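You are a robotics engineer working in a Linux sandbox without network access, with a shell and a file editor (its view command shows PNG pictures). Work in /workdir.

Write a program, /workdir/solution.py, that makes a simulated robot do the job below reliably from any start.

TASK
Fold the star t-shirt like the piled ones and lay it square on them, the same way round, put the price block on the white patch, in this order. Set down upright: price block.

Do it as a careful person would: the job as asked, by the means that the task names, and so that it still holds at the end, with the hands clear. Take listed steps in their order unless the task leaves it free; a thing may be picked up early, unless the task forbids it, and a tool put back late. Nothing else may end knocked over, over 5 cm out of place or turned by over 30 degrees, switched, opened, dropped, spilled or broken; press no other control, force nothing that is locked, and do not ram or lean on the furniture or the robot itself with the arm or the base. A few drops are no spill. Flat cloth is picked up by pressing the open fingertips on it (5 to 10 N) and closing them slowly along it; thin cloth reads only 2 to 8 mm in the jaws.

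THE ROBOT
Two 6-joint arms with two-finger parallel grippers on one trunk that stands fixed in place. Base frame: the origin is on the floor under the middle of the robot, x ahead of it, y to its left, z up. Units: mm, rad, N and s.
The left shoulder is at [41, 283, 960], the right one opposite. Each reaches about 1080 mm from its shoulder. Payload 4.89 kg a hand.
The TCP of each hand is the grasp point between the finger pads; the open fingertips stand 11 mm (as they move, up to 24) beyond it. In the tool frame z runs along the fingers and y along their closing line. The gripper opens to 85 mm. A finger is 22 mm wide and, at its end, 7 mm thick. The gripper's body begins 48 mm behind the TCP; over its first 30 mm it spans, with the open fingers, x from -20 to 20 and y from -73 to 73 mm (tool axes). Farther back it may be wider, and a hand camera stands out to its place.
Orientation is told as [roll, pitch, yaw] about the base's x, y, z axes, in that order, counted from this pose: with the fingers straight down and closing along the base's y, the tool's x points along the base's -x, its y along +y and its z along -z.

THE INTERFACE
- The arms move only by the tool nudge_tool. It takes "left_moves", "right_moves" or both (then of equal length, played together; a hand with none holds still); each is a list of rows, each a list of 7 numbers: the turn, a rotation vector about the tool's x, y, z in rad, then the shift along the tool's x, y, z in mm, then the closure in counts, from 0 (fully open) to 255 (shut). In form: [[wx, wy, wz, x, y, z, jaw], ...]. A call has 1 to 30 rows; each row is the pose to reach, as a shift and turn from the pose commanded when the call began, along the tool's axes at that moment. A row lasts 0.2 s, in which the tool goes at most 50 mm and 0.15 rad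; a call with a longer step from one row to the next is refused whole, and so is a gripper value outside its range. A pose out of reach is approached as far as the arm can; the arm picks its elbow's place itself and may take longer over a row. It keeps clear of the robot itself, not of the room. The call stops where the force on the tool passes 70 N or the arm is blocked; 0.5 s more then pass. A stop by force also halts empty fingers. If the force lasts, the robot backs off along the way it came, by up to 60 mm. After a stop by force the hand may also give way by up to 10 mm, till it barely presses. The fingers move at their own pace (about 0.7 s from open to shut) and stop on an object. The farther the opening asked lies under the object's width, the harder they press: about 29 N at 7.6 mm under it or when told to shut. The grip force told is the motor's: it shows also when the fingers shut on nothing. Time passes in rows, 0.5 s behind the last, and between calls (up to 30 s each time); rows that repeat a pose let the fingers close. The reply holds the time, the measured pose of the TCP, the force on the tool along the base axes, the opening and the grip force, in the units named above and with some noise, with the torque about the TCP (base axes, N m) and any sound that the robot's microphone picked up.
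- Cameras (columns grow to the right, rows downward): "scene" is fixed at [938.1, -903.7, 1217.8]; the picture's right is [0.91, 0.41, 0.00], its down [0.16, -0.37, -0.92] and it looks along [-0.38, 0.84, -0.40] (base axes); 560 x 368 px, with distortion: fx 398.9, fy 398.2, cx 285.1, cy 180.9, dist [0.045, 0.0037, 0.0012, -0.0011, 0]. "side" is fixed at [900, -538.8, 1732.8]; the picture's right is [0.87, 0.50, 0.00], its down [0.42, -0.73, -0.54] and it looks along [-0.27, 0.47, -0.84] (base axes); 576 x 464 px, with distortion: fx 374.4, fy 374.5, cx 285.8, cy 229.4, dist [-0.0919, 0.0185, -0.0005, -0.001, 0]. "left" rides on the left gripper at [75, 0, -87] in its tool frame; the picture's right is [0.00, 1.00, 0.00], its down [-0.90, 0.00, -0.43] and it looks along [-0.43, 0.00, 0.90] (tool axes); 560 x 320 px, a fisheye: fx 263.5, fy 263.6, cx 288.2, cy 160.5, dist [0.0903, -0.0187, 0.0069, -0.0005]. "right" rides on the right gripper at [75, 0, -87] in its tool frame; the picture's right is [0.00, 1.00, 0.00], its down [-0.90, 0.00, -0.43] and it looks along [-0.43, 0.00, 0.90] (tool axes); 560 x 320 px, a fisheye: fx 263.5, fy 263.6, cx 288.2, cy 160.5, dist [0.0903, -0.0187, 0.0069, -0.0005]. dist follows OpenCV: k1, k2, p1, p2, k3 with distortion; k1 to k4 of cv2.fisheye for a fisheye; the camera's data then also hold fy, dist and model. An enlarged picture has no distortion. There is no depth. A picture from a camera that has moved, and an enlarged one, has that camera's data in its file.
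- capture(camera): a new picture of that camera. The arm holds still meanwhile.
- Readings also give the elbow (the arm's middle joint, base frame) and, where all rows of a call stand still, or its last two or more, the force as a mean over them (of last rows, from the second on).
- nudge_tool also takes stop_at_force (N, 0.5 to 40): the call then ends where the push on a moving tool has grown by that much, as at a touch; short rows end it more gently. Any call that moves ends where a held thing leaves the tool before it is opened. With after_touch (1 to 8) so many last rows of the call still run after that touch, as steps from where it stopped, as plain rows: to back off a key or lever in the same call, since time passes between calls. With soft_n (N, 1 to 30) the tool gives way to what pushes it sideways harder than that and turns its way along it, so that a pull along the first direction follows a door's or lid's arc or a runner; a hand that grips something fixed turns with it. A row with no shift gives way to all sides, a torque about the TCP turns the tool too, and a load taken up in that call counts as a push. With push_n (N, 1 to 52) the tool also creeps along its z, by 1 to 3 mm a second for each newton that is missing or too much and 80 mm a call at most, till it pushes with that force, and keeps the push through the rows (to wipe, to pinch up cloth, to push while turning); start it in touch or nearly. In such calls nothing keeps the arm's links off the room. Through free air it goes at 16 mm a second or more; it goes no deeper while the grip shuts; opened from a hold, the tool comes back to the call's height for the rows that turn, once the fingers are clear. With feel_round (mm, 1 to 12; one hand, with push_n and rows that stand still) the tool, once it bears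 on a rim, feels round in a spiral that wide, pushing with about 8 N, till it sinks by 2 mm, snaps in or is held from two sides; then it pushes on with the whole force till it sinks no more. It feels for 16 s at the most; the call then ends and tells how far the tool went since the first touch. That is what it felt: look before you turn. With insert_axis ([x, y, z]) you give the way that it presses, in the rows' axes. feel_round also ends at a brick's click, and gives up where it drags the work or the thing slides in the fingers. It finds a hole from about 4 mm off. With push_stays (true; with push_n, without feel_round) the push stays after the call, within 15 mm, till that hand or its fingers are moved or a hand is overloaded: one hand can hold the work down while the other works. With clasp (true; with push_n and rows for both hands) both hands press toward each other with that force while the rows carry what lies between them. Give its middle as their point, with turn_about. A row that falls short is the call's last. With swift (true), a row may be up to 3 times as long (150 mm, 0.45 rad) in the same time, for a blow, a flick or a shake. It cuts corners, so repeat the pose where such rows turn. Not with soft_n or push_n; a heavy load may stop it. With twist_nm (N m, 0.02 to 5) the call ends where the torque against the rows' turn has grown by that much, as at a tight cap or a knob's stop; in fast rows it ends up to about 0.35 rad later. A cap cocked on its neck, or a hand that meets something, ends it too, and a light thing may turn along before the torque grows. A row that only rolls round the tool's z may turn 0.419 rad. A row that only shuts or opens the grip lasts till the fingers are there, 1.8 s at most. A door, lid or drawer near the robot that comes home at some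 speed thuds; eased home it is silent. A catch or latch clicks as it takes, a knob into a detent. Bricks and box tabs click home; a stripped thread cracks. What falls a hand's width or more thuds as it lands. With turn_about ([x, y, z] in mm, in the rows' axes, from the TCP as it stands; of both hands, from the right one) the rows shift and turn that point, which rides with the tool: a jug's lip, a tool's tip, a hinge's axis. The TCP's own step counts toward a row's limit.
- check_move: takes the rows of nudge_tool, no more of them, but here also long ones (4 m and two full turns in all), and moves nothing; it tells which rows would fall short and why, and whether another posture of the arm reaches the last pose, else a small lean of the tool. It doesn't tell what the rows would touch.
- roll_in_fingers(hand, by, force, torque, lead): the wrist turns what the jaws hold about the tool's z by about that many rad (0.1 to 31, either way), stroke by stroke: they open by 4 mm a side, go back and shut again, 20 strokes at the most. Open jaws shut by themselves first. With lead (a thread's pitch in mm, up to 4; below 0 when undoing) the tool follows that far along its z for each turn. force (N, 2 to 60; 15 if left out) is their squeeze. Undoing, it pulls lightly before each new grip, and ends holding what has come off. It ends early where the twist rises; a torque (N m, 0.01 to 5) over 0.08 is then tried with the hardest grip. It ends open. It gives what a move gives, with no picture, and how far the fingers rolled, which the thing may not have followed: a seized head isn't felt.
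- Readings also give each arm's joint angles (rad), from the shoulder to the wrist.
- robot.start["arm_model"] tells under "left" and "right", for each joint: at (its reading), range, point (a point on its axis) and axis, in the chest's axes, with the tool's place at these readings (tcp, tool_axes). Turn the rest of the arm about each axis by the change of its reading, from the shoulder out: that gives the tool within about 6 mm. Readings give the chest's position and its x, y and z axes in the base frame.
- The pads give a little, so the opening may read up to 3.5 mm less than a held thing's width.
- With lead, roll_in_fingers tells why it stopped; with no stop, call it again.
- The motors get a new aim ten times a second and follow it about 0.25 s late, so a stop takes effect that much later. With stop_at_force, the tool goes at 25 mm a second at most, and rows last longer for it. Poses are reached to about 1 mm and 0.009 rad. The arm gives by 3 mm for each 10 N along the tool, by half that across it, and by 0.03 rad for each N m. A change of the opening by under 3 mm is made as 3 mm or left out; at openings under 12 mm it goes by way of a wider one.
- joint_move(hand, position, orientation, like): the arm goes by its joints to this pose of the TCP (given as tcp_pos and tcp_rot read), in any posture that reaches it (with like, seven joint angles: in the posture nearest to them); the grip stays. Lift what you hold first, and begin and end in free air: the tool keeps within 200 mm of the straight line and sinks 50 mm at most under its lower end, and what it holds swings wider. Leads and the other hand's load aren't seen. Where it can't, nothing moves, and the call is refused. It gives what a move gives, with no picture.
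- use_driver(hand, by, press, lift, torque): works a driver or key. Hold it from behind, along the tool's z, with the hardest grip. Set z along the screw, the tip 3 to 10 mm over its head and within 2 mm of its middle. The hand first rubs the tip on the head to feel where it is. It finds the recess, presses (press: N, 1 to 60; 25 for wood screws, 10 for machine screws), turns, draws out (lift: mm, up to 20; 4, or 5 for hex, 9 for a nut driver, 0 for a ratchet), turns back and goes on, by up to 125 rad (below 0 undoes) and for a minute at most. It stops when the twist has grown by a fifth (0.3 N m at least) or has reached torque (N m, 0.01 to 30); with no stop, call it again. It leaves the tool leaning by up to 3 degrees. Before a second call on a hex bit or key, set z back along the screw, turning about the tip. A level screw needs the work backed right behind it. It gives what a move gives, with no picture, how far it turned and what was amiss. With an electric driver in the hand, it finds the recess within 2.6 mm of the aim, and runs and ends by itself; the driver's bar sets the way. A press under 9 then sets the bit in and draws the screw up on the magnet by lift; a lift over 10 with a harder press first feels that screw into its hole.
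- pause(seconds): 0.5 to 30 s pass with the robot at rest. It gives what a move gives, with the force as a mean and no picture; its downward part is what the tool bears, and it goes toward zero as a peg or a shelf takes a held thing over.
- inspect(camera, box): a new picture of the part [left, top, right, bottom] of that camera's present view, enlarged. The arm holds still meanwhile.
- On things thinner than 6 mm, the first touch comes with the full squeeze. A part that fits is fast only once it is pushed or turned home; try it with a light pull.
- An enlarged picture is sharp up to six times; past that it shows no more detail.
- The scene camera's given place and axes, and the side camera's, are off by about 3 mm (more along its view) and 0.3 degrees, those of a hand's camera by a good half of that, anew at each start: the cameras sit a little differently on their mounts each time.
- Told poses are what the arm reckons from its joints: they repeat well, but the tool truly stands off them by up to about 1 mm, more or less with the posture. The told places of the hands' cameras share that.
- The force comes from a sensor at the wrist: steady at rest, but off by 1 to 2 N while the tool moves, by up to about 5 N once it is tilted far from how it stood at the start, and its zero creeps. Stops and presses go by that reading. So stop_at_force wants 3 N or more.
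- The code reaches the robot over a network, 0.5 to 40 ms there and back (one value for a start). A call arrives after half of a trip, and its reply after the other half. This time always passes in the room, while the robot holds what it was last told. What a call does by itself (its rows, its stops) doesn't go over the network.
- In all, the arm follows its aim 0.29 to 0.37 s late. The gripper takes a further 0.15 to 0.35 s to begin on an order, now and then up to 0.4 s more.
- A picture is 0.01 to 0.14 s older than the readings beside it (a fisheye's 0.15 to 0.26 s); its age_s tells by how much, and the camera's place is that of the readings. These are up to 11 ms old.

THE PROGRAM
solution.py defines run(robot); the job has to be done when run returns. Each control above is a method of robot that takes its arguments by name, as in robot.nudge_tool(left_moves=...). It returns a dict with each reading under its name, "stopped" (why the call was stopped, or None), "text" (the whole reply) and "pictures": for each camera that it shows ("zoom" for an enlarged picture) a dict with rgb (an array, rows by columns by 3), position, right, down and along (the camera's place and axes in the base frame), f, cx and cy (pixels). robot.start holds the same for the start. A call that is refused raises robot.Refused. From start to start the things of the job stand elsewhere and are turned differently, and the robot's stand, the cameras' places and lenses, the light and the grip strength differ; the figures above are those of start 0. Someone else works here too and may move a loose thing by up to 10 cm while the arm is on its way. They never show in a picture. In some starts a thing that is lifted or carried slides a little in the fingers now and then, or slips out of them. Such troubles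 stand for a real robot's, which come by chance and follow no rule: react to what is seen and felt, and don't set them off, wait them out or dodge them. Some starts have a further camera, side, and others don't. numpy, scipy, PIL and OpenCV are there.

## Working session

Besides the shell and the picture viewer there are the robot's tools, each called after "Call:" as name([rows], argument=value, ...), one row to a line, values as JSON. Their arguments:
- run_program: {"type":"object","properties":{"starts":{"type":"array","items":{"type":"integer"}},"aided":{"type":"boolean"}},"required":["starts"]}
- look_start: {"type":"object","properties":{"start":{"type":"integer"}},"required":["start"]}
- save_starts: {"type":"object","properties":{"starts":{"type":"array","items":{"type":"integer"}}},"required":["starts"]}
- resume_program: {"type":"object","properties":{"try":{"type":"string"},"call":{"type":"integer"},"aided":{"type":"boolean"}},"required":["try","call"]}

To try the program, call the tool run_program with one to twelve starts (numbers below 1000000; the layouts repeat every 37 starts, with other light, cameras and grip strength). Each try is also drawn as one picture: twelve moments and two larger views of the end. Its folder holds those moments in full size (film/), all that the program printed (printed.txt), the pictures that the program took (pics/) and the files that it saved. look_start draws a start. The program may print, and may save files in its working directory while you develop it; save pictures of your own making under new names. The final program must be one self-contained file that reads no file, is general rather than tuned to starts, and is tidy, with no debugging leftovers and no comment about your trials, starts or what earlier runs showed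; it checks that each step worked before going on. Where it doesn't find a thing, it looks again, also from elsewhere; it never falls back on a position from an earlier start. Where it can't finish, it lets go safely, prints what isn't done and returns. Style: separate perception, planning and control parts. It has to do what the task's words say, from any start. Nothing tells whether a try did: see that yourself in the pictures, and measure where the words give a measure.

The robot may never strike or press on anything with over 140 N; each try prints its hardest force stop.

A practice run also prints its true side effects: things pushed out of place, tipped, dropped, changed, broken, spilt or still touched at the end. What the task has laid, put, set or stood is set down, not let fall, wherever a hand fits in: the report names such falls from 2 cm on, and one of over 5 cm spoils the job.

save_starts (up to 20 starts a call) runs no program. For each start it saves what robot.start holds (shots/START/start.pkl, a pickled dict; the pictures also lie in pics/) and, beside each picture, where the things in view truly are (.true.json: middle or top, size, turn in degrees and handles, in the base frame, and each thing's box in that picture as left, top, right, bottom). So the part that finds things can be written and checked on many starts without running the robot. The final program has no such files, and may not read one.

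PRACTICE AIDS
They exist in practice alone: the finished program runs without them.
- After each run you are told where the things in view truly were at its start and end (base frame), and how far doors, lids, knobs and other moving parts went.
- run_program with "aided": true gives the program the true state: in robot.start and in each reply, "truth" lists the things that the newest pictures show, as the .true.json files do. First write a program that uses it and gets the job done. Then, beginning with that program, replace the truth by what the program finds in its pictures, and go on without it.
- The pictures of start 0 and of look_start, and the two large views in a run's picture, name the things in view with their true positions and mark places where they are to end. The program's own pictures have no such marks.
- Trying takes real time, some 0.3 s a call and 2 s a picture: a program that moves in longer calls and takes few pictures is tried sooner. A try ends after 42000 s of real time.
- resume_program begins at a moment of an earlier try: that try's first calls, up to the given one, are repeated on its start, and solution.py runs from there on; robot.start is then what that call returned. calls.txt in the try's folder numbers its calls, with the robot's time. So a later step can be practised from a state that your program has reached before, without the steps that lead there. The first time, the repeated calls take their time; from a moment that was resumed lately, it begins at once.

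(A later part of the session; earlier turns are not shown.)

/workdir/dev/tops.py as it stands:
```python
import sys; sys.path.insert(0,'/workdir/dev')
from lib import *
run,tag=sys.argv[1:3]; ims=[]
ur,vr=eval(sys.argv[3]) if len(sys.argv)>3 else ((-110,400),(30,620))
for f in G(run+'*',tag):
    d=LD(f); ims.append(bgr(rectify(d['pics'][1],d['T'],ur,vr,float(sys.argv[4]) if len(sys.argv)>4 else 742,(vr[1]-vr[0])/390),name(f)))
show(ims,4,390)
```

```bash
cd /workdir; for t in C strip; do python3 dev/tops.py 012 $t "(-110,390),(130,700)" 745; cp tmp/s.jpg tmp/$t.jpg; done; python3 dev/tops.py 012 packet "(-80,240),(110,480)" 750; cp tmp/s.jpg tmp/packet.jpg; for s in 1112 1156 1201 1225 1269 1318 1337 1382 1431 1450 1496 1543; do echo == $s; grep -E "^(\{|tight|strip size|packet size|.*Trouble:|grip)" runs/012_start$s/log.txt | cut -c1-270; done;  for s in 1225 1496 1543 1156; do echo == $s; grep -E "^ +t=|target" runs/012_start$s/log.txt | tail -n 5 | cut -c1-250; done
```

```text
== 1112
{'skew': 30, 'low': 0, 'grip': 0}
tight False 420.0 474.65 -2.0
tight True 360.0 393.4 -2.4
tight False 361.25 409.01 -1.2
strip size 433.1 ang -89.95 edges [[-89.0, 91.0], [-91.0, 94.0], [-93.0, 100.0], [-95.0, 103.0], [-106.0, 106.0]] truth [[-417.1, 69.2], [-411.2, -75.8], [-97.1, 46.9], [-110.1, -3.1], [-11.1, 7.9]] ue -25
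packet size 208.58 ang 88.32 edges [[-110.0, 110.0], [-104.0, 102.0], [-103.0, 95.0]] truth [[-17.5, -69.4], [-14.5, 67.8], [-70.2, -46.9], [-41.5, -0.0], [-52.7, 6.6]]
grip [array([-46.8232776 , -94.36111426]), array([-36.96521134,  93.45851947])]
== 1156
{'skew': 30, 'low': 1, 'grip': 1}
tight False 420.0 474.71 -1.0
tight False 360.0 414.59 -2.6
tight False 361.25 409.1 -1.73
<run_path>.Trouble: a move ended early: stopped in row 11 (left hand): the force on the tool passed its limit at 102 N (the readings are from after the stop); the commanded pose is now the measured one
== 1201
{'skew': 10, 'low': 0, 'grip': 2}
tight False 420.0 474.76 -1.3
tight True 360.0 394.56 -2.3
tight False 360.14 410.05 -0.99
strip size 435.92 ang -92.58 edges [[-79.0, 85.0], [-84.0, 88.0], [-89.0, 82.0], [-96.0, 93.0], [-104.0, 105.0]] truth [[-413.7, 76.8], [-422.6, -59.8], [-112.7, 40.3], [-102.9, -23.3], [-11.7, 18.8]] ue -25
packet size 209.45 ang 86.05 edges [[-104.0, 103.0], [-98.0, 96.0], [-88.0, 91.0]] truth [[-18.7, -69.4], [-11.8, 62.3], [-85.4, -47.0], [-49.2, 22.7], [-78.8, 1.6]]
grip [array([-49.21203931, -76.93288114]), array([-29.92511436,  74.15078686])]
== 1225
{'skew': 10, 'low': 1, 'grip': 0}
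<run_path>.Trouble: missed
== 1269
{'skew': 30, 'low': 0, 'grip': 1}
tight False 420.0 474.49 -2.0
tight True 360.0 394.44 -2.1
tight False 361.25 410.14 -3.09
strip size 424.4 ang -85.1 edges [[-102.0, 84.0], [-97.0, 93.0], [-93.0, 105.0], [-93.0, 115.0], [-102.0, 116.0]] truth [[-418.4, 83.4], [-350.2, -116.1], [-99.2, 38.0], [-119.0, -6.5], [-14.6, -5.4]] ue -25
packet size 217.12 ang 96.25 edges [[-116.0, 120.0], [-119.0, 98.0], [-111.0, 94.0]] truth [[-17.5, -83.9], [-36.2, 113.3], [-67.3, -33.2], [-51.6, -8.8], [-40.5, 9.2]]
grip [array([-60.8328767, -99.7029384]), array([-50.96981689, 102.70136438])]
== 1318
{'skew': 30, 'low': 1, 'grip': 2}
tight False 420.0 475.3 -1.5
tight False 360.0 415.22 -2.4
tight False 361.25 409.06 -2.18
strip size 447.7 ang -90.0 edges [[-89.0, 88.0], [-92.0, 91.0], [-96.0, 94.0], [-99.0, 102.0], [-101.0, 102.0]] truth [[-429.9, 50.5], [-437.9, -78.5], [-115.9, 44.5], [-123.9, 1.5], [-11.9, 11.5]] ue -25
packet size 208.74 ang 87.07 edges [[-106.0, 112.0], [-112.0, 105.0], [-106.0, 96.0]] truth [[-6.1, -49.9], [-5.0, 85.3], [-74.8, -38.4], [-37.3, 12.6], [-104.1, 6.2]]
grip [array([-29.92510547, -80.21040584]), array([-29.92512555,  84.9445441 ])]
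== 1337
{'skew': 10, 'low': 0, 'grip': 0}
tight False 420.0 474.23 -1.5
tight False 360.0 414.43 -2.8
tight False 360.14 409.66 -0.87
<run_path>.Trouble: a move ended early: stopped in row 10 (left hand): the force on the tool passed its limit at 110 N (the readings are from after the stop); the commanded pose is now the measured one
== 1382
{'skew': 10, 'low': 1, 'grip': 1}
tight False 420.0 475.0 -1.4
tight True 360.0 403.02 -2.2
tight False 360.14 410.74 -2.4
<run_path>.Trouble: a move ended early: stopped in row 10 (left hand): the force on the tool passed its limit at 107 N (the readings are from after the stop); the commanded pose is now the measured one
== 1431
{'skew': 30, 'low': 0, 'grip': 2}
tight False 420.0 474.35 -1.8
tight True 360.0 402.89 -2.7
tight False 361.25 411.52 -1.87
<run_path>.Trouble: a move ended early: stopped in row 11 (left hand): the force on the tool passed its limit at 101 N (the readings are from after the stop); the commanded pose is now the measured one
== 1450
{'skew': 30, 'low': 1, 'grip': 0}
tight False 420.0 474.62 -1.5
tight False 360.0 417.16 -1.8
tight False 361.25 408.98 -1.58
<run_path>.Trouble: a move ended early: stopped in row 10 (left hand): the force on the tool passed its limit at 99 N (the readings are from after the stop); the commanded pose is now the measured one
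== 1496
{'skew': 10, 'low': 0, 'grip': 1}
tight False 420.0 474.52 -0.8
<run_path>.Trouble: a move ended early: the pose is out of reach
== 1543
{'skew': 10, 'low': 1, 'grip': 2}
tight False 420.0 474.35 -0.9
tight False 360.0 415.98 -2.3
<run_path>.Trouble: a move ended early: the pose is out of reach
== 1225
   t=50.0 r=957 n=4 l:[703, 185, 949] F[-0.4, 0.1, -0.1] gap 85.2/0.0 
   t=52.0 r=984 n=7 l:[620, 34, 949] F[-0.7, 0.2, -1.6] gap 85.2/0.1 
target 1 441.58
   t=55.7 r=1037 n=12 l:[753, 44, 890] F[-1.6, 0.5, -1.0] gap 0.0/16.5 
   t=57.1 r=1056 n=4 l:[655, 95, 921] F[-1.1, 0.9, -1.5] gap 70.4/0.0 
== 1496
   t=43.5 r=923 n=11 l:[516, 419, 1117] F[-0.6, -1.1, -0.2] gap 2.8/8.5 
   t=47.2 r=978 n=14 l:[856, 389, 789] F[-2.3, -2.4, 5.0] gap 2.8/8.0 r:[856, -85, 788] F[-0.6, 0.1, -0.9] gap 2.4/37.8 
   t=49.7 r=1015 n=6 r:[843, -91, 875] F[0.2, 0.1, -0.1] gap 44.8/0.1 
   t=52.4 r=1053 n=10 r:[640, 138, 1115] F[0.0, -0.4, -0.3] gap 85.0/0.1 
   t=53.7 r=1075 n=18 r:[675, 163, 1099] F[-0.1, -0.6, 0.2] gap 79.1/0.1 
== 1543
   t=77.2 r=1371 n=11 l:[988, 373, 1111] F[-0.3, -2.8, 0.5] gap 2.8/5.5 
   t=80.8 r=1423 n=14 l:[657, 344, 784] F[0.5, -2.0, 0.3] gap 2.8/5.4 r:[656, -74, 782] F[-0.1, 1.6, 0.0] gap 3.5/9.8 
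   t=83.5 r=1460 n=6 l:[642, 346, 871] F[-0.3, -0.3, -0.2] gap 44.8/0.1 
   t=86.0 r=1490 n=9 l:[760, 138, 1172] F[-0.1, -0.2, 0.3] gap 85.2/0.0 
   t=88.7 r=1523 n=11 l:[864, -1, 925] F[-0.1, -0.1, 0.9] gap 40.0/0.1 
== 1156
   t=92.1 r=1508 n=9 l:[516, 245, 768] F[0.7, 0.1, 6.8] gap 4.0/4.9 
   t=95.0 r=1558 n=11 l:[565, 300, 1106] F[1.5, -0.1, -0.2] gap 3.6/4.2 r:[594, -60, 1106] F[0.8, 0.2, -0.6] gap 2.9/30.0 
   t=97.7 r=1585 n=10 l:[561, 349, 1106] F[0.7, -1.9, -0.1] gap 3.6/4.3 
   t=100.5 r=1619 n=10 l:[733, 326, 942] F[0.0, -1.8, 0.3] gap 3.6/4.3 r:[764, -84, 938] F[-0.5, 1.9, -0.3] gap 2.9/29.7 
   t=103.3 r=1657 n=11 l:[575, 329, 844] F[-3.3, -1.3, 7.5] gap 2.2/29.2 r:[575, -89, 810] F[-0.4, 0.7, -0.5] gap 2.9/30.1 stopped in row 11 (left hand): the force on the tool passed its limit at 102 N (the readings are from after the stop); t
```

View /workdir/tmp/packet.jpg

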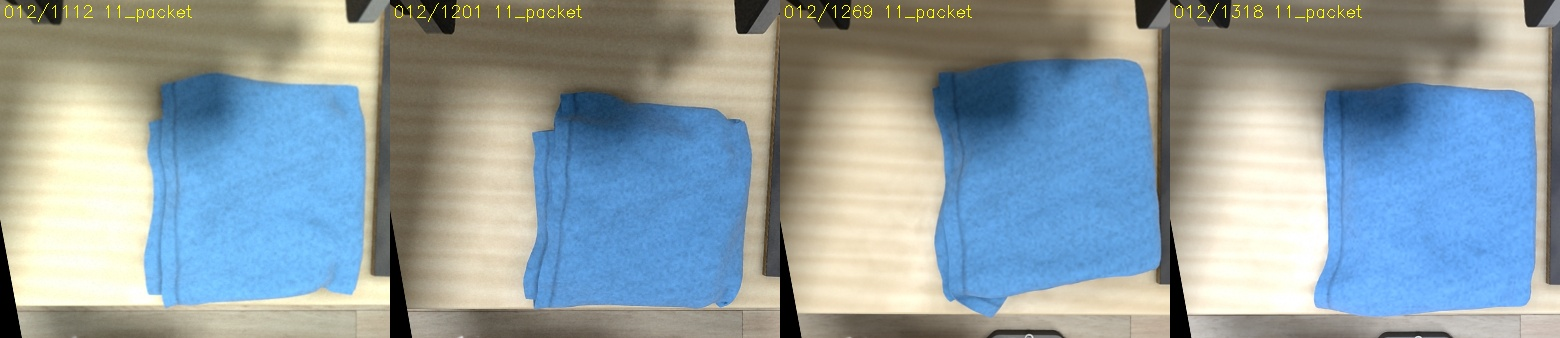

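```bash
cd /workdir; ls; ls dev; ls runs | tail -5; cat dev/a4.py
```

```text
__pycache__
dev
pics
runs
shots
solution.py
start0
tmp
a1.py
a2.py
a3.py
a4.py
base0.py
build.sh
d_dev.py
e1.py
e2.py
e3.py
e4.py
edges.json
fake.py
fake_sil.py
h.py
h2.py
kin0.py
lib.py
p1_geom.py
p2_cam.py
p3_top.py
p4_rig.py
sheet.py
tops.py
util.py
012_start1382
012_start1431
012_start1450
012_start1496
012_start1543
def tighten(rig,most,force=3.5):
    e=unit(tip(rig,'left')-tip(rig,'right')); w=dist(tip(rig,'left'),tip(rig,'right')); f0=rig.force('left')
    st=rig.move({'left':[(rig.place('left')+e*(most-w),)]},speed=25,stop_at_force=force)
    W=dist(tip(rig,'left'),tip(rig,'right')); print('tight',st,w,W,(rig.force('left')-f0)@e); return W
def back_off(rig,gap=22,back=35,up=100):
    p={h:rig.aim[h] for h in HANDS}
    rig.move({h:[(q+UP*0.5,None,gap),(q,),(q+UP*0.5,),(q-R[:,2]*back,),lean(rig,h,q-R[:,2]*(back-24)+UP*up,R,gap)] for h,(q,R) in p.items()},speed=150)
def edge_pinch(rig,spots,z,push=7):
    """spots: hand -> (anchor, out, span, R); the inner finger stays at the anchor"""
    def tcp(s,gap,lift=0):
        q,out,g,R=s
        return at_height(q+out*gap/2,z+lift)-R[:,2]*tip_reach(gap)+UP*PAD_HALF_WIDTH*abs(R[2,0])*0.8
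    rig.move({h:[(tcp(s,s[2],70),s[3],s[2])] for h,s in spots.items()})
    rig.move({h:[(tcp(s,s[2],14),),(tcp(s,s[2],0),)] for h,s in spots.items()})
    fr=[1,1,1,0.8,0.6,0.42,0.28,0,0,0,0]
    rig.play({h:[(rig.place(h)+tcp(s,s[2]*f)-tcp(s,s[2]),s[3],s[2]*f) for f in fr] for h,s in spots.items()},push_n=push)
    for h in spots:
        if not rig.holds(h): raise Trouble('empty '+h)
def strip_frame(sil,T,about):
    (c,size,ang)=cv2.minAreaRect(np.c_[sil.rim.real,sil.rim.imag].astype(np.float32))
    S=Frame(T.point(*c),about+wrap(np.radians(ang)+T.angle-about,np.pi/2))
    S=Frame(S.point(sil.rim_in(S)[:,0].max(),0),S.angle); r=sil.rim_in(S)
    def edges(a): b=r[abs(r[:,0]-a)<10,1]; return np.array([b.min(),b.max()])
    return S,r,edges
def work(rig):
    th,T=setup(rig); global VAR,EDGE
    k=START()//37
    VAR=dict(skew=(10,30)[k//2%2],low=k%2,grip=k%3); print(VAR)
    E=EDGE=edge_u(rig,T,320)
    u=to_diag(rig,th,T); W=440
    pts=[T.point(a,b,Z+c) for a in(-60,300) for b in(130,660) for c in(0,380)]
    for ue,phi in sorted(((a,b) for a in range(E+310,150,-10) for b in np.arange(0,0.4,0.05)),key=lambda x:-x[0]+100*x[1]):
        F=Frame(T.point(ue,375),T.angle-phi); D={h:tool_frame(F.angle,0) for h in HANDS}
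        if all(rig.arm[h].radius(F.point(0,s*W/2))<1065 and can(rig,h,F.point(0,s*W/2,Z+25),D[h]) for h,s in SIDE.items()): break
    for attempt in range(3):
        rig.move(way(line(rig,T,u,355,Z+390,400,0.8),pair(rig,F,-335,0,Z+355,420,D,0.4)),rest=2); W=tighten(rig,475)-3; TEE(rig); snap(rig,'hangD',pts)
        rig.move(way(pair(rig,F,-325,0,Z+290,W,D,0.3),pair(rig,F,-85,0,Z+70,W,D,0.2),pair(rig,F,0,0,Z+25,W,D,0.2)),speed=200)
        release(rig,['right'],45)
        sil,t=shirt_view(rig,'right',T,(-70,270),(140,580),'diag')
        S,q=sil.fit(outline(-ARMPIT,SHOULDER)); print('fit',q,sil.fit(outline(-SHOULDER,ARMPIT))[1],T.local(S.origin),np.degrees(S.angle-T.angle),S.local(np.array(t['own_corners']+[t['neck']])))
        if q>0.8: break
        spot=hang_spot(rig,T); rad=tool_frame(rig.arm['left'].outward(spot),0)
        rig.move({'right':park(rig,T,'right')})
        rig.move({'left':[lean(rig,'left',tip(rig,'left')+UP*250-T.u*40,rad,least=0.6),lean(rig,'left',at_height(spot,Z+580),rad,least=1.2)]})
        regrasp(rig,'left',spot,450)
    q=S.point(-38,-95); print('shoulder',T.local(q),E)
    d=T.angle+wrap(S.angle+np.pi-T.angle)
    ridge(rig,{'right':(q,30,tool_frame(d,0))})
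    W=dist(tip(rig,'left'),tip(rig,'right'))-4; print('W',W); V=190+385/2
    D={'left':tool_frame(T.angle,0),'right':tool_frame(T.angle+np.pi/2,0)}
    um=far(rig,T,V,410,Z+300,D,E+350); print('um',um)
    F=Frame((tip(rig,'left')+tip(rig,'right'))/2,bearing(tip(rig,'left')-tip(rig,'right'))-np.pi/2)
    rig.move(way(pair(rig,F,0,0,Z+150,W,{'left':D['left'],'right':tool_frame(d,0)},0.2),pair(rig,T,um-60,V,Z+360,W,D,0.5),pair(rig,T,um,V,Z+350,360,D,0.6)),rest=2)
    W=tighten(rig,415)-2; TEE(rig); snap(rig,'hangC',pts)
    rig.move(way(pair(rig,T,um,V,Z+310,W,D,0.6),pair(rig,T,E+95,V,Z+70,W,D,0.4),pair(rig,T,E+10,V,Z+22,W,D,0.2)),speed=200)
    release(rig,['left'],45)
    sil,t=shirt_view(rig,'left',T,(-60,330),(150,620),'C')
    S,q=sil.fit(outline(ARMPIT,HEM),T.angle-np.pi/2,0.5); S2,q2=sil.fit(outline(-COLLAR_TIP,HEM))
    print('fit',q,q2,T.local(S.origin),T.local(S2.origin),np.degrees(S.angle-T.angle),S.local(np.array(t['own_corners']+[t['neck']])),'R',S.local(tip(rig,'right')))
    r=sil.rim_in(S); r=r[(abs(r[:,1]+93)<10)&(r[:,0]<-330)]; a=r[:,0].min()+2 if len(r) else -440
    q=S.point(a+14,-93); print('hem',a,T.local(q))
    ridge(rig,{'left':(q,30,tool_frame(T.angle+wrap(S.angle+np.pi-T.angle),0))})
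    W=dist(tip(rig,'left'),tip(rig,'right'))-3; print('W',W); V=445
    D={'left':tool_frame(T.angle+np.pi/2,0),'right':tool_frame(T.angle+np.pi/2,0)}
    ur=min(175,far(rig,T,V,390,Z+178,D,230)-VAR['skew']); u0=ur-170; print('ur',ur)
    def at(u,z,w,skew=0,least=0.0): return {h:lean(rig,h,T.point(u+skew*(h=='right'),V+s*w/2,Z+z),D[h],least=least) for h,s in SIDE.items()}
    sk=VAR['skew']
    rig.move(way(pair(rig,T,20,400,Z+120,W,D),at(u0+20,345,W,sk),at(u0,345,360,sk)),rest=2); W=tighten(rig,410)-1; TEE(rig); snap(rig,'hangS',pts)
    rig.move(way(at(u0,335,W,sk),at(ur,178,W,sk)),speed=150,rest=1); TEE(rig); snap(rig,'rev',pts)
    ue=ur-200
    rig.move(way(at(ur-15,175,W,sk*0.6),at(ue+20,28,W,0,0.5),at(ue,14,W,0,0.6)),speed=150)
    back_off(rig)
    sil,t=shirt_view(rig,'left',T,(-50,220),(190,650),'strip',others={'right':park(rig,T,'right')})
    S,r,edges=strip_frame(sil,T,T.angle-np.pi/2)
    print('strip size',np.ptp(r[:,0]),'ang',np.degrees(S.angle-T.angle),'edges',[edges(a).round().tolist() for a in(-45,-130,-222,-320,-405)],'truth',S.local(np.array(t['own_corners']+[t['neck']])),'ue',ue)
    mid=r[:,0].min()/2-8; lo,hi=edges(mid); qs={'left':S.point(mid,hi-16),'right':S.point(mid,lo+16)}; d=S.angle+np.pi/2
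    def tilts(qs,S):
        tl=grip_frame(rig,'left',qs['left'],S.u,T,near=T.angle)[2]
        return {'left':tl,'right':max(tl+0.35,grip_frame(rig,'right',qs['right'],S.u,T,near=T.angle)[2])}
    tilt=tilts(qs,S); g=36
    rig.move({'left':[lean(rig,'left',at_height(qs['left']+T.v*60,Z+160),tool_frame(d,tilt['left']),g)]})
    ridge(rig,{h:(qs[h],g,tool_frame(d,tilt[h])) for h in HANDS},z=Z+6)
    def along(a,z): return {h:lean(rig,h,qs[h]+S.u*a+UP*(Z+z),tool_frame(d,tilt[h])) for h in HANDS}
    end=T.local(qs['left'])[1]-150; print('roll end',end)
    rig.move(way(along(0,90),along(-60,150)),speed=150); TEE(rig); snap(rig,'up',pts)
    rig.move(way(*([along(30,70),along(end-60,55)] if VAR['low'] else [along(end-170,150),along(end-40,45)]),along(end,18)),speed=150)
    back_off(rig,24,30)
    sil,t=shirt_view(rig,'left',T,(-50,200),(135,430),'packet',others={'right':park(rig,T,'right')})
    S,r,edges=strip_frame(sil,T,T.angle+np.pi/2); Lp=np.ptp(r[:,0])
    print('packet size',Lp,'ang',np.degrees(S.angle-T.angle),'edges',[edges(a).round().tolist() for a in(-45,-120,-200)],'truth',S.local(np.array(t['own_corners']+[t['neck']])))
    lo,hi=edges(-50); d=S.angle-np.pi/2; g=(40,52,44)[VAR['grip']]; qs={}; outs={}
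    for h,b in(('left',lo+17),('right',hi-17)):
        a=r[abs(r[:,1]-b)<11,0].max(); outs[h]=S.u; qs[h]=S.point(a+5-g,b)
        if VAR['grip']==2: outs[h]=unit(S.u*0.85+np.sign(b)*S.v*0.5); qs[h]=S.point(a+8,b+np.sign(b)*12)-outs[h]*g
    tilt=tilts(qs,S); ds={h:d+wrap(bearing(outs[h])-S.angle) for h in HANDS}; print('grip',[S.local(q) for q in qs.values()])
    rig.move({'left':[lean(rig,'left',at_height(qs['left']+T.v*60,Z+160),tool_frame(ds['left'],tilt['left']),g)]})
    edge_pinch(rig,{h:(qs[h],outs[h],g,tool_frame(ds[h],tilt[h])) for h in HANDS},Z+7)
    W=dist(*qs.values()); m=(qs['left']+qs['right'])/2; free=Lp+S.local(m)[0]; off=S.local(m)[1]-edges(-120).mean(); print('W',W,'free',free,'off',off)
    pile=max((x for x in TRUEALL() if x['name'].startswith('folded')),key=lambda x:x['centre'][2]); P=Frame(pile['centre'],T.angle+wrap(np.radians(pile['yaw']+90)-T.angle,np.pi)); top=790
    def held(F,u,z,least=0.0,s=1): return pair(rig,F,u,0,z,W,{h:tool_frame(F.angle+np.pi/2+ds[h]-d,tilt[h]*(1-s)+0.15*s*(h=='right')) for h in HANDS},least)
    a0=S.angle-np.pi; rows=[held(Frame(m,a0),u,Z+z,s=0) for u,z in((10,50),(70,170),(80,free+70))]; m=Frame(m,a0).point(80,0)
    for s in np.arange(1,7)/6: rows.append(held(Frame(m+s*(P.point(-120,40)-m),a0+s*wrap(P.angle-a0)),0,top+free+30,s=s))
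    rig.move(way(*rows,held(P,-125,top+free+20)),speed=200,rest=3); TEE(rig)
    pts=[P.point(a,b,Z+c) for a in(-160,130) for b in(-130,130) for c in(0,330)]; snap(rig,'over',pts)
    n=-114+free; D={h:tool_frame(P.angle+np.pi/2,0) for h in HANDS}; n2=far(rig,P,0,W,top+25,D,n); print('end at',n,n2); n=n2
    rig.move(way(held(P,-125,top+free-8),held(P,n-25,top+42),held(P,n,top+25)),speed=150); TEE(rig); snap(rig,'laid',pts)
    back_off(rig,26,45)
    sil,t=shirt_view(rig,'right',P,(-140,140),(-120,120),'piled',z=top+10,others={'left':park(rig,T,'left')}); print('piled',P.local(np.array(t['corners'])),[(x['centre'],x['yaw']) for x in rig.state['truth'] if 'folded' in x['name']],pile['centre'])
    snap(rig,'end',[P.point(a,b,Z+c) for a in(-130,130) for b in(-110,110) for c in(0,80)])
```

```bash
cd /workdir; cat dev/p1_geom.py dev/p2_cam.py dev/p4_rig.py
```

```text
import cv2
import numpy as np
from scipy import ndimage, optimize
from scipy.spatial.transform import Rotation

HANDS = ("left", "right")
OTHER = {"left": "right", "right": "left"}
UP = np.array([0.0, 0.0, 1.0])
FINGERS_DOWN = np.diag([-1.0, 1.0, -1.0])


class Trouble(Exception):
    """A step did not work out."""


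# --------------------------------------------------------------------------
# Geometry
# --------------------------------------------------------------------------

def unit(v):
    v = np.asarray(v, float)
    return v / (np.linalg.norm(v) + 1e-12)


def dist(a, b):
    return float(np.linalg.norm(np.asarray(a, float) - np.asarray(b, float)))


def turn(vector):
    """Rotation matrix of a rotation vector."""
    return cv2.Rodrigues(np.asarray(vector, float))[0]


def rotvec(matrix):
    return Rotation.from_matrix(matrix).as_rotvec()


def wrap(angle, period=2 * np.pi):
    return (angle + period / 2) % period - period / 2


def bearing(v):
    return float(np.arctan2(v[1], v[0]))


def heading(angle):
    return np.array([np.cos(angle), np.sin(angle), 0.0])


def at_height(p, z):
    return np.array([p[0], p[1], z], float)


def tool_frame(direction, tilt, spin=0.0):
    """Fingers leaning by tilt towards the bearing direction, spun about their own axis.

    Without spin the jaws close level, across that bearing."""
    return turn(UP * direction) @ turn([0, -tilt, 0]) @ FINGERS_DOWN @ turn(UP * spin)


class Frame:
    """A level frame: u runs along its bearing, v to the left of that."""

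    def __init__(self, origin, angle):
        self.origin, self.angle = at_height(origin, 0.0), float(angle)
        self.u, self.v = heading(angle), heading(angle + np.pi / 2)

    def point(self, u, v, z=0.0):
        return self.origin + u * self.u + v * self.v + z * UP

    def local(self, p):
        d = np.asarray(p, float)[..., :2] - self.origin[:2]
        return np.stack([d @ self.u[:2], d @ self.v[:2]], -1)


class Kinematics:
    """One arm's joints, to tell beforehand whether a pose can be reached."""

    JOINTS = [0, 1, 3, 4, 5, 6]

    def __init__(self, model, chest):
        self.rest = np.array(model["at"])[self.JOINTS]
        self.limits = np.array(model["range"])[self.JOINTS] + [0.08, -0.08]
        self.limits[2, 0] = 0.25
        self.points = np.array(model["point"])[self.JOINTS] + chest
        self.axes = np.array([unit(a) for a in model["axis"]])[self.JOINTS]
        self.tcp = np.array(model["tcp"]) + chest
        self.tool = Rotation.from_matrix(np.array(model["tool_axes"]).T).as_matrix()
        self.base = self.points[0]

    def forward(self, q):
        rot, shift, points, axes = np.eye(3), np.zeros(3), [], []
        for point, axis, angle in zip(self.points, self.axes, q - self.rest):
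            points.append(rot @ point + shift)
            axes.append(rot @ axis)
            step = turn(axis * angle)
            shift = rot @ (point - step @ point) + shift
            rot = rot @ step
        return rot @ self.tcp + shift, rot @ self.tool, np.array(points), np.array(axes)

    def solve(self, p, rot):
        """Joint angles for a pose, or None."""
        q = self.rest.copy()
        for _ in range(40):
            now, now_rot, points, axes = self.forward(q)
            error = np.r_[(p - now) / 300, cv2.Rodrigues(rot @ now_rot.T)[0].ravel()]
            if np.abs(error).max() < 2e-3:
                return q
            jac = np.vstack([np.cross(axes, now - points).T / 300, axes.T])
            step = jac.T @ np.linalg.solve(jac @ jac.T + 1e-3 * np.eye(6), error)
            q = np.clip(q + step * min(1, 0.5 / np.abs(step).max()), *self.limits.T)
        return None

    def outward(self, p):
        """Bearing from the arm's base to a point."""
        return bearing(np.asarray(p) - self.base)

    def radius(self, p):
        return dist(p[:2], self.base[:2])


def project(pic, points):
    """Pixels (column, row) of points of the base frame; far outside for points behind."""
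    d = np.asarray(points, float) - pic["position"]
    x, y, z = d @ pic["right"], d @ pic["down"], d @ pic["along"]
    k = pic.get("dist")
    if pic.get("model") == "fisheye":
        r = np.hypot(x, y) + 1e-9
        t = np.minimum(np.arctan2(r, z), 1.5)
        scale = t * (1 + t**2 * (k[0] + t**2 * (k[1] + t**2 * (k[2] + t**2 * k[3])))) / r
        x, y = x * scale, y * scale
    else:
        x, y = x / np.maximum(z, 1e-3), y / np.maximum(z, 1e-3)
        if k is not None:
            r2 = np.minimum(x * x + y * y, 1.5)
            scale = 1 + r2 * (k[0] + r2 * (k[1] + r2 * k[4]))
            x, y = (x * scale + 2 * k[2] * x * y + k[3] * (r2 + 2 * x * x),
                    y * scale + 2 * k[3] * x * y + k[2] * (r2 + 2 * y * y))
    pixels = np.stack([pic["cx"] + pic["f"] * x, pic["cy"] + pic.get("fy", pic["f"]) * y], -1)
    return np.clip(pixels, -1e4, 1e4)


def rays(pic, pixels):
    """Unit directions in the base frame through pixels."""
    pixels = np.asarray(pixels, float).reshape(-1, 1, 2)
    lens = np.array([[pic["f"], 0, pic["cx"]], [0, pic.get("fy", pic["f"]), pic["cy"]], [0, 0, 1]])
    if pic.get("model") == "fisheye":
        flat = cv2.fisheye.undistortPoints(pixels, lens, np.asarray(pic["dist"], float))
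    else:
        flat = cv2.undistortPoints(pixels, lens, np.asarray(pic.get("dist", np.zeros(5)), float))
    d = flat[:, 0, :1] * pic["right"] + flat[:, 0, 1:] * pic["down"] + pic["along"]
    return d / np.linalg.norm(d, axis=1, keepdims=True)


def on_level(pic, pixels, z):
    """Where the rays through pixels meet the height z."""
    d = rays(pic, pixels)
    return pic["position"] + d * ((z - pic["position"][2]) / np.minimum(d[:, 2], -1e-6))[:, None]


# --------------------------------------------------------------------------
# Control
# --------------------------------------------------------------------------

JAW_WIDTH = 85.0
CAMERA_IN_TOOL = np.array([75.0, 0.0, -87.0])
CAMERA_SLANT = 0.445
PAD_HALF_WIDTH = 11.0


def tip_reach(gap):
    """How far the fingertips stand beyond the TCP at an opening."""
    return 11.0 + 13.0 * (1 - (gap / JAW_WIDTH) ** 1.7)


class Rig:
    """The two arms and the cameras. A waypoint is (place, orientation, opening); None keeps it."""

    def __init__(self, robot):
        self.robot, self.state = robot, robot.start
        chest = np.array(robot.start["chest position"], float)
        self.arm = {h: Kinematics(ARM_MODEL(robot)[h], chest) for h in HANDS}
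        self.aim = {h: self.measured(h) for h in HANDS}
        self.opening = {h: self.gap(h) if self.gap(h) > 12 else 0.0 for h in HANDS}

    def measured(self, hand):
        rot = Rotation.from_euler("xyz", self.state[hand + "_tcp_rot"]).as_matrix()
        return np.array(self.state[hand + "_tcp_pos"], float), rot @ FINGERS_DOWN

    def place(self, hand):
        return self.aim[hand][0].copy()

    def gap(self, hand):
        return self.state[hand + "_finger_gap"]

    def force(self, hand):
        return np.array(self.state[hand + "_wrist_force"], float)

    def holds(self, hand):
        return self.opening[hand] < 12 and self.gap(hand) > 0.8

    def reaches(self, hand, p, rot):
        return self.arm[hand].solve(np.asarray(p, float), rot) is not None

    def _note(self, reply):
        if "left_tcp_pos" in reply:
            self.state = reply
        return reply

    def _rows(self, hand, path):
        origin, axes = self.aim[hand]
        return [[*map(float, rotvec(axes.T @ rot)), *map(float, axes.T @ (p - origin)),
                 int(np.clip(round(255 * (1 - gap / JAW_WIDTH)), 0, 255))] for p, rot, gap in path]

    def play(self, paths, **options):
        """Runs one pose a row for each hand. Returns whether a stop ended it."""
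        feeling = "stop_at_force" in options or "push_n" in options
        for first in range(0, len(next(iter(paths.values()))), 30):
            parts = {h: path[first:first + 30] for h, path in paths.items()}
            moves = {h + "_moves": self._rows(h, part) for h, part in parts.items()}
            stopped = self._note(self.robot.nudge_tool(**moves, **options))["stopped"]
            TRACE(self, parts, options)
            short = False
            for hand, part in parts.items():
                p, rot, self.opening[hand] = part[-1]
                off = dist(self.measured(hand)[0], p) > 12
                self.aim[hand] = self.measured(hand) if stopped or feeling or off else (p, rot)
                short |= off
            if stopped and "stop_at_force" in options:
                return True
            if stopped or (short and not feeling):
                raise Trouble(f"a move ended early: {stopped or 'the pose is out of reach'}")
        return False

    def route(self, goals, speed=240.0, rest=0):
        """Rows through the waypoints of one or both hands, which pass them together."""
        now = {h: (*self.aim[h], self.opening[h]) for h in goals}
        paths = {h: [] for h in goals}
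        for k in range(max(map(len, goals.values()))):
            ahead = {}
            for hand, way in goals.items():
                goal = (*way[min(k, len(way) - 1)], None, None)
                ahead[hand] = tuple(old if new is None else new for old, new in zip(now[hand], goal))
            spins = {h: rotvec(now[h][1].T @ ahead[h][1]) for h in goals}
            count = int(np.ceil(max(max(dist(now[h][0], ahead[h][0]) / (0.2 * speed),
                                        np.linalg.norm(spins[h]) / 0.145, 1) for h in goals)))
            for hand in goals:
                (p, rot, gap), (q, _, new_gap) = now[hand], ahead[hand]
                for s in np.arange(1, count + 1) / count:
                    paths[hand].append((p + s * (np.asarray(q, float) - p), rot @ turn(s * spins[hand]),
                                        gap + s * (new_gap - gap)))
                now[hand] = paths[hand][-1]
        return {h: path + path[-1:] * rest for h, path in paths.items()}

    def move(self, goals, speed=240.0, rest=0, **options):
        return self.play(self.route(goals, speed, rest), **options)

    def capture(self, camera):
        return self._note(self.robot.capture(camera=camera))["pictures"][camera]

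    def enlarge(self, camera, view, points, margin=10):
        """An enlarged picture of the part of a camera's view that holds these points."""
        pixels = project(view, points)
        size = np.array(view["rgb"].shape[1::-1])
        low = np.clip(pixels.min(0) - margin, 0, size - 30)
        high = np.clip(pixels.max(0) + margin, low + 30, size)
        reply = self.robot.inspect(camera=camera, box=[int(x) for x in (*low, *high)])
        return self._note(reply)["pictures"]["zoom"]
```

```bash
cd /workdir; cat dev/h.py dev/h2.py dev/d_dev.py
```

```text
Z=740.0
SIDE={'left':1,'right':-1}
def lean(rig,h,tip,R0,gap=None,least=0.0):
    """waypoint with the fingertips at tip; leans outward as far as the reach needs"""
    tip=np.array(tip,float); d=heading(rig.arm[h].outward(tip)); g=rig.opening[h] if gap is None else gap
    for t in np.arange(least,1.45,0.05):
        R=turn(np.cross(d,UP)*t)@R0; p=tip-R[:,2]*tip_reach(g)
        if rig.reaches(h,p+6*d,R): return (p,R,gap)
    raise Trouble(f'unreachable {h} {tip.round()}')
def can(rig,h,tip,R0):
    try: lean(rig,h,tip,R0,0); return True
    except Trouble: return False
def tip(rig,h): return rig.place(h)+rig.aim[h][1][:,2]*tip_reach(rig.opening[h])
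def look_pose(rig,h,target,rng,elev=1.45,direction=None):
    d=rig.arm[h].outward(target) if direction is None else direction
    for e in np.arange(elev,0.3,-0.08) if elev>0.3 else [elev]:
        R=tool_frame(d,np.pi/2-e-CAMERA_SLANT)
        cam=target-rng*(heading(d)*np.cos(e)-UP*np.sin(e))
        p=cam-R@CAMERA_IN_TOOL
        if rig.reaches(h,p,R): return (p,R,JAW_WIDTH)
    raise Trouble('no view')
def view_pose(rig,h,pts,d):
    pts=np.array(pts); c=pts.mean(0)
    for e in np.arange(1.5,0.5,-0.08):
        for rng in np.arange(300,700,20):
            cam=c-rng*(heading(d)*np.cos(e)-UP*np.sin(e)); r=pts-cam
            a=np.arctan2(r@heading(d),-r[:,2])
            if np.ptp(a)<0.68: break
        R=tool_frame(d,a.max()-0.10-CAMERA_SLANT); p=cam-R@CAMERA_IN_TOOL
        if rig.reaches(h,p+8*UP,R): return (p,R,JAW_WIDTH)
    raise Trouble('no view')
def top_view(rig,h,T,ur,vr,tag,others={},z=Z):
    pts=[T.point(a,b,z) for a in ur for b in vr]
    rig.move({h:[view_pose(rig,h,pts,T.angle)],**others},rest=1)
    pic=rig.capture(h); t=[x for x in rig.state['truth'] if 'star' in x['name']]
    zm=rig.enlarge(h,pic,pts,25)
    t=t[0] if t else TEE(rig)
    print(tag,np.round(T.local(np.array(t['own_corners']+[t['neck']]))).astype(int).tolist(),np.array(t['own_corners'])[:,2]-Z,t['lies_open'],'top',t['top_z']-Z)
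    SAVE(tag,pics=[pic,zm],truth=t,T=T); return t
def snap(rig,tag,pts):
    v=rig.capture('scene'); SAVE(tag,pics=[v,rig.enlarge('scene',v,pts)])
def grip_frame(rig,h,q,out,T,near=None):
    """level closing line along out, tilted about it as the reach needs"""
    near=rig.arm[h].outward(q) if near is None else near
    d=near+wrap(bearing(out)+np.pi/2-near,np.pi)
    for t in np.arange(0,0.95,0.05):
        R=tool_frame(d,t)
        if all(rig.reaches(h,at_height(q,Z+z)-R[:,2]*22+6*heading(d),R) for z in(0,60)): return R,d,t
    raise Trouble('no pinch frame')
def hang_spot(rig,T):
    p=T.point(110,300)
    while rig.arm['right'].radius(p)>950: p=p+10*unit(T.point(0,-150)-p)
    return p
VIEW={'left':(-0.5,0.45),'right':(0.5,-0.45)}
def regrasp(rig,hold,spot,length):
    free=OTHER[hold]; top=rig.place(hold); low=at_height(spot,top[2]-length)
    d=rig.arm[free].outward(spot); pics=[]; ts=[]
    for a in VIEW[free]:
        rig.move({free:[look_pose(rig,free,low+UP*40,300,0.0,d+a)]})
        pics.append(rig.capture(free)); ts.append(TEE(rig,(free,'scene','side')))
    t=ts[-1]; oc=np.array(t['own_corners']); i=int(oc[:,2].argmin()); g=oc[i]+14*UP; print('target',i,dist(top,oc[i]))
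    R=tool_frame(d,1.3); SAVE('hang',pics=pics,truth=ts,top=top,free=free,target=i)
    rig.move({free:[(g-R[:,2]*120,R,70),(g-R[:,2]*4,R),(g-R[:,2]*5,R,0)]},rest=4)
    if not rig.holds(free): raise Trouble('missed')
    return i
def line(rig,T,u,v,z,w,least=0.0):
    return {h:lean(rig,h,T.point(u,v+s*w/2,z),tool_frame(T.angle,0),least=least) for h,s in SIDE.items()}
def way(*ls): return {h:[l[h] for l in ls] for h in HANDS}
def umax(rig,T,v,w,z,u=420):
    while not all(can(rig,h,T.point(u,v+s*w/2,z),tool_frame(T.angle,0)) for h,s in SIDE.items()): u-=10
    return u
def run(robot):
    try: work(Rig(robot))
    except Exception: print(traceback.format_exc()[-700:])
def setup(rig):
    th=TRUE0(); pa=th['white patch']; return th,Frame(pa['top'],0)
def release(rig,hs,gap=30,up=90,shift={}):
    rig.move({h:[(rig.place(h)+UP*0.5,None,gap),(rig.place(h),),(rig.place(h)+UP*0.5,),(rig.place(h)+shift.get(h,0),),
                 lean(rig,h,tip(rig,h)+UP*up+shift.get(h,0)-heading(rig.arm[h].outward(rig.place(h)))*20,tool_frame(bearing(np.cross(rig.aim[h][1][:,1],UP)),0),gap)] for h in hs})
def park(rig,T,h):
    return [lean(rig,h,T.point(-60,-20 if h=='right' else 640,Z+230),tool_frame(T.angle,0),85)]
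def edge_u(rig,T,V):
    import json
    return json.load(open('/workdir/dev/edges.json'))[str(START()%37)]
def ridge(rig,spots,z=Z+2,push=7):
    """spots: hand -> (point, span, R); the fingers close on the point from both sides"""
    def tcp(s,gap,lift=0):
        q,g,R=s
        return at_height(q,z+lift)-R[:,2]*tip_reach(gap)+UP*PAD_HALF_WIDTH*abs(R[2,0])*0.8
    rig.move({h:[(tcp(s,s[1],70),s[2],s[1])] for h,s in spots.items()})
    rig.move({h:[(tcp(s,s[1],12),),(tcp(s,s[1],0),)] for h,s in spots.items()})
    fr=[1,1,0.8,0.6,0.42,0,0,0,0]
    rig.play({h:[(rig.place(h)+tcp(s,s[1]*f)-tcp(s,s[1]),s[2],s[1]*f) for f in fr] for h,s in spots.items()},push_n=push)
    for h in spots:
        if not rig.holds(h): raise Trouble('empty '+h)
def pair(rig,F,u,v,z,w,R0,least=0.0):
    return {h:lean(rig,h,F.point(u,v+s*w/2,z),R0[h],least=least) for h,s in SIDE.items()}
def far(rig,F,v,w,z,R0,u):
    while not all(can(rig,h,F.point(u,v+s*w/2,z),R0[h]) for h,s in SIDE.items()): u-=10
    return u
def shirt_view(rig,h,T,ur,vr,tag,others={},z=Z):
    pts=[T.point(a,b,z) for a in ur for b in vr]
    rig.move({h:[view_pose(rig,h,pts,T.angle)],**others},rest=1)
    pic=rig.capture(h); t=[x for x in rig.state['truth'] if 'star' in x['name']]
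    zm=rig.enlarge(h,pic,pts,25)
    t=t[0] if t else TEE(rig)
    print(tag,np.round(T.local(np.array(t['own_corners']+[t['neck']]))).astype(int).tolist(),np.array(t['own_corners'])[:,2]-Z,t['lies_open'],'top',t['top_z']-Z)
    SAVE(tag,pics=[pic,zm],truth=t,T=T)
    v=TopView(zm,T,(ur[0]-25,ur[1]+25),(vr[0]-15,vr[1]+25),z+5)
    return Silhouette(v,blueness(v.rgb)>0.15),t
def regrasp(rig,hold,spot,length):
    free=OTHER[hold]; top=rig.place(hold); low=at_height(spot,top[2]-length)
    d=rig.arm[free].outward(spot)
    for attempt in range(3):
        pics=[]; ts=[]
        for a in VIEW[free]:
            rig.move({free:[look_pose(rig,free,low+UP*40,300,0.0,d+a)]})
            pics.append(rig.capture(free)); ts.append(TEE(rig,(free,'scene','side')))
        i=int(np.array(ts[-1]['own_corners'])[:,2].argmin())
        while dist(ts[-1]['own_corners'][i],ts[-2]['own_corners'][i])>10 and len(ts)<6:
            rig.robot.pause(seconds=0.6); pics.append(rig.capture(free)); ts.append(TEE(rig,(free,'scene','side')))
        g=np.array(ts[-1]['own_corners'][i])+14*UP; print('target',i,dist(top,g))
        R=tool_frame(d,1.3); SAVE('hang',pics=pics,truth=ts,top=top,free=free,target=i)
        rig.move({free:[(g-R[:,2]*120,R,70),(g-R[:,2]*4,R),(g-R[:,2]*5,R,0)]},rest=4)
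        if rig.holds(free): return i
        rig.move({free:[(g-R[:,2]*6,R,70),(g-R[:,2]*120,)]})
    raise Trouble('missed')
def to_diag(rig,th,T):
    tub=th['white tub']; c=np.array(tub['centre']); a=T.angle+wrap(np.radians(tub['yaw']+90)-T.angle,np.pi); U=Frame(c,a)
    heap=U.local(th['blue star t-shirt']['centre'])
    g=U.point(0,-133,Z+72); U2=Frame(T.point(max(130,min(200,T.local(c)[0])),785),T.angle); g2=U2.point(0,-133,Z+72)
    tl=grip_frame(rig,'left',g,U.v,T)[2]+0.1; R=tool_frame(a,tl); R2=tool_frame(T.angle,tl)
    spot=hang_spot(rig,T); D=tool_frame(T.angle,0)
    rig.move({'left':[(g+UP*110,R,30),(g,R),(g-UP,R,0)],'right':[lean(rig,'right',[480,-250,1080],D,85,0.9)]},rest=3)
    rig.move({'left':[(g+UP*2,),(g2+UP*2,R2),(g2,),(g2-UP,None,30),(g2,),(g2+UP*110,)]},speed=200)
    p=U2.point(*heap); R=grip_frame(rig,'left',p,T.v,T)[0]
    rig.move({'left':[(at_height(p,Z+165),R,52),(at_height(p,Z+58),),(at_height(p,Z+57),None,0)]},rest=4)
    def rad(h,p): return tool_frame(rig.arm[h].outward(p),0)
    rig.move({'left':[lean(rig,'left',at_height(p,Z+340),rad('left',p),least=0.5),lean(rig,'left',at_height(spot,Z+455),rad('left',spot),least=0.9)]})
    regrasp(rig,'left',spot,280)
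    L=dist(rig.place('left'),rig.place('right'))*0.8; u,v=T.local(spot)
    rig.move(way(line(rig,T,u,v,Z+420,L,0.9)))
    rig.move({'left':[(rig.place('left')+UP,None,85)]},rest=2)
    rig.move({'left':[(rig.place('left')-heading(rig.arm['left'].outward(spot))*220+T.v*40,)],'right':[lean(rig,'right',at_height(spot,Z+580),rad('right',spot),least=1.2)]})
    regrasp(rig,'right',spot,450)
    return u


import time, pickle, os, traceback
_log=open('log.txt','w',buffering=1); _T0=time.time(); _N=[0]
def print(*a): _log.write(' '.join(str(np.round(x,1).tolist() if isinstance(x,np.ndarray) else round(x,2) if isinstance(x,float) else x) for x in a)+'\n')
def ARM_MODEL(robot):
    if 'arm_model' in robot.start: return robot.start['arm_model']
    return pickle.load(open('/workdir/shots/0/start.pkl','rb'))['arm_model']
def TRACE(rig,parts,opt):
    s=rig.state
    print(f"   t={s['t']} r={time.time()-_T0:.0f} n={len(next(iter(parts.values())))}",*[f"{h[0]}:{np.round(s[h+'_tcp_pos']).astype(int).tolist()} F{s[h+'_wrist_force']} gap {s[h+'_finger_gap']}/{s[h+'_gripper_force']}" for h in parts],(s['stopped'] or '')[:120])
def SAVE(tag,**kw):
    os.makedirs('d',exist_ok=True); _N[0]+=1
    def pack(x):
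        if isinstance(x,dict): return {k:(cv2.imencode('.png',v)[1].tobytes() if k=='rgb' else pack(v)) for k,v in x.items()}
        if isinstance(x,(list,tuple)): return [pack(v) for v in x]
        if isinstance(x,Frame): return {'origin':x.origin,'angle':x.angle}
        return x
    pickle.dump(pack(kw),open(f'd/{_N[0]:02d}_{tag}.pkl','wb'))
def TEE(rig,cams=('scene','side','left','right')):
    for c in cams:
        rig.capture(c)
        for t in rig.state.get('truth') or []:
            if 'star' in t['name']:
                print('   truth',np.array(t['own_corners']).astype(int).tolist(),t['neck'],t['lies_open']); return t
def START():
    return int(os.getcwd().split('start')[-1].split('_')[0])
def TRUE0():
    import json,glob
    th={}
    for f in glob.glob(f'/workdir/shots/{START()%37}/pics/*.true.json'):
        for t in json.load(open(f))['things']: th[t['name']]=t
    return th
def TRUEALL():
    import json,glob
    return [t for f in glob.glob(f'/workdir/shots/{START()%37}/pics/*.true.json') for t in json.load(open(f))['things']]
```

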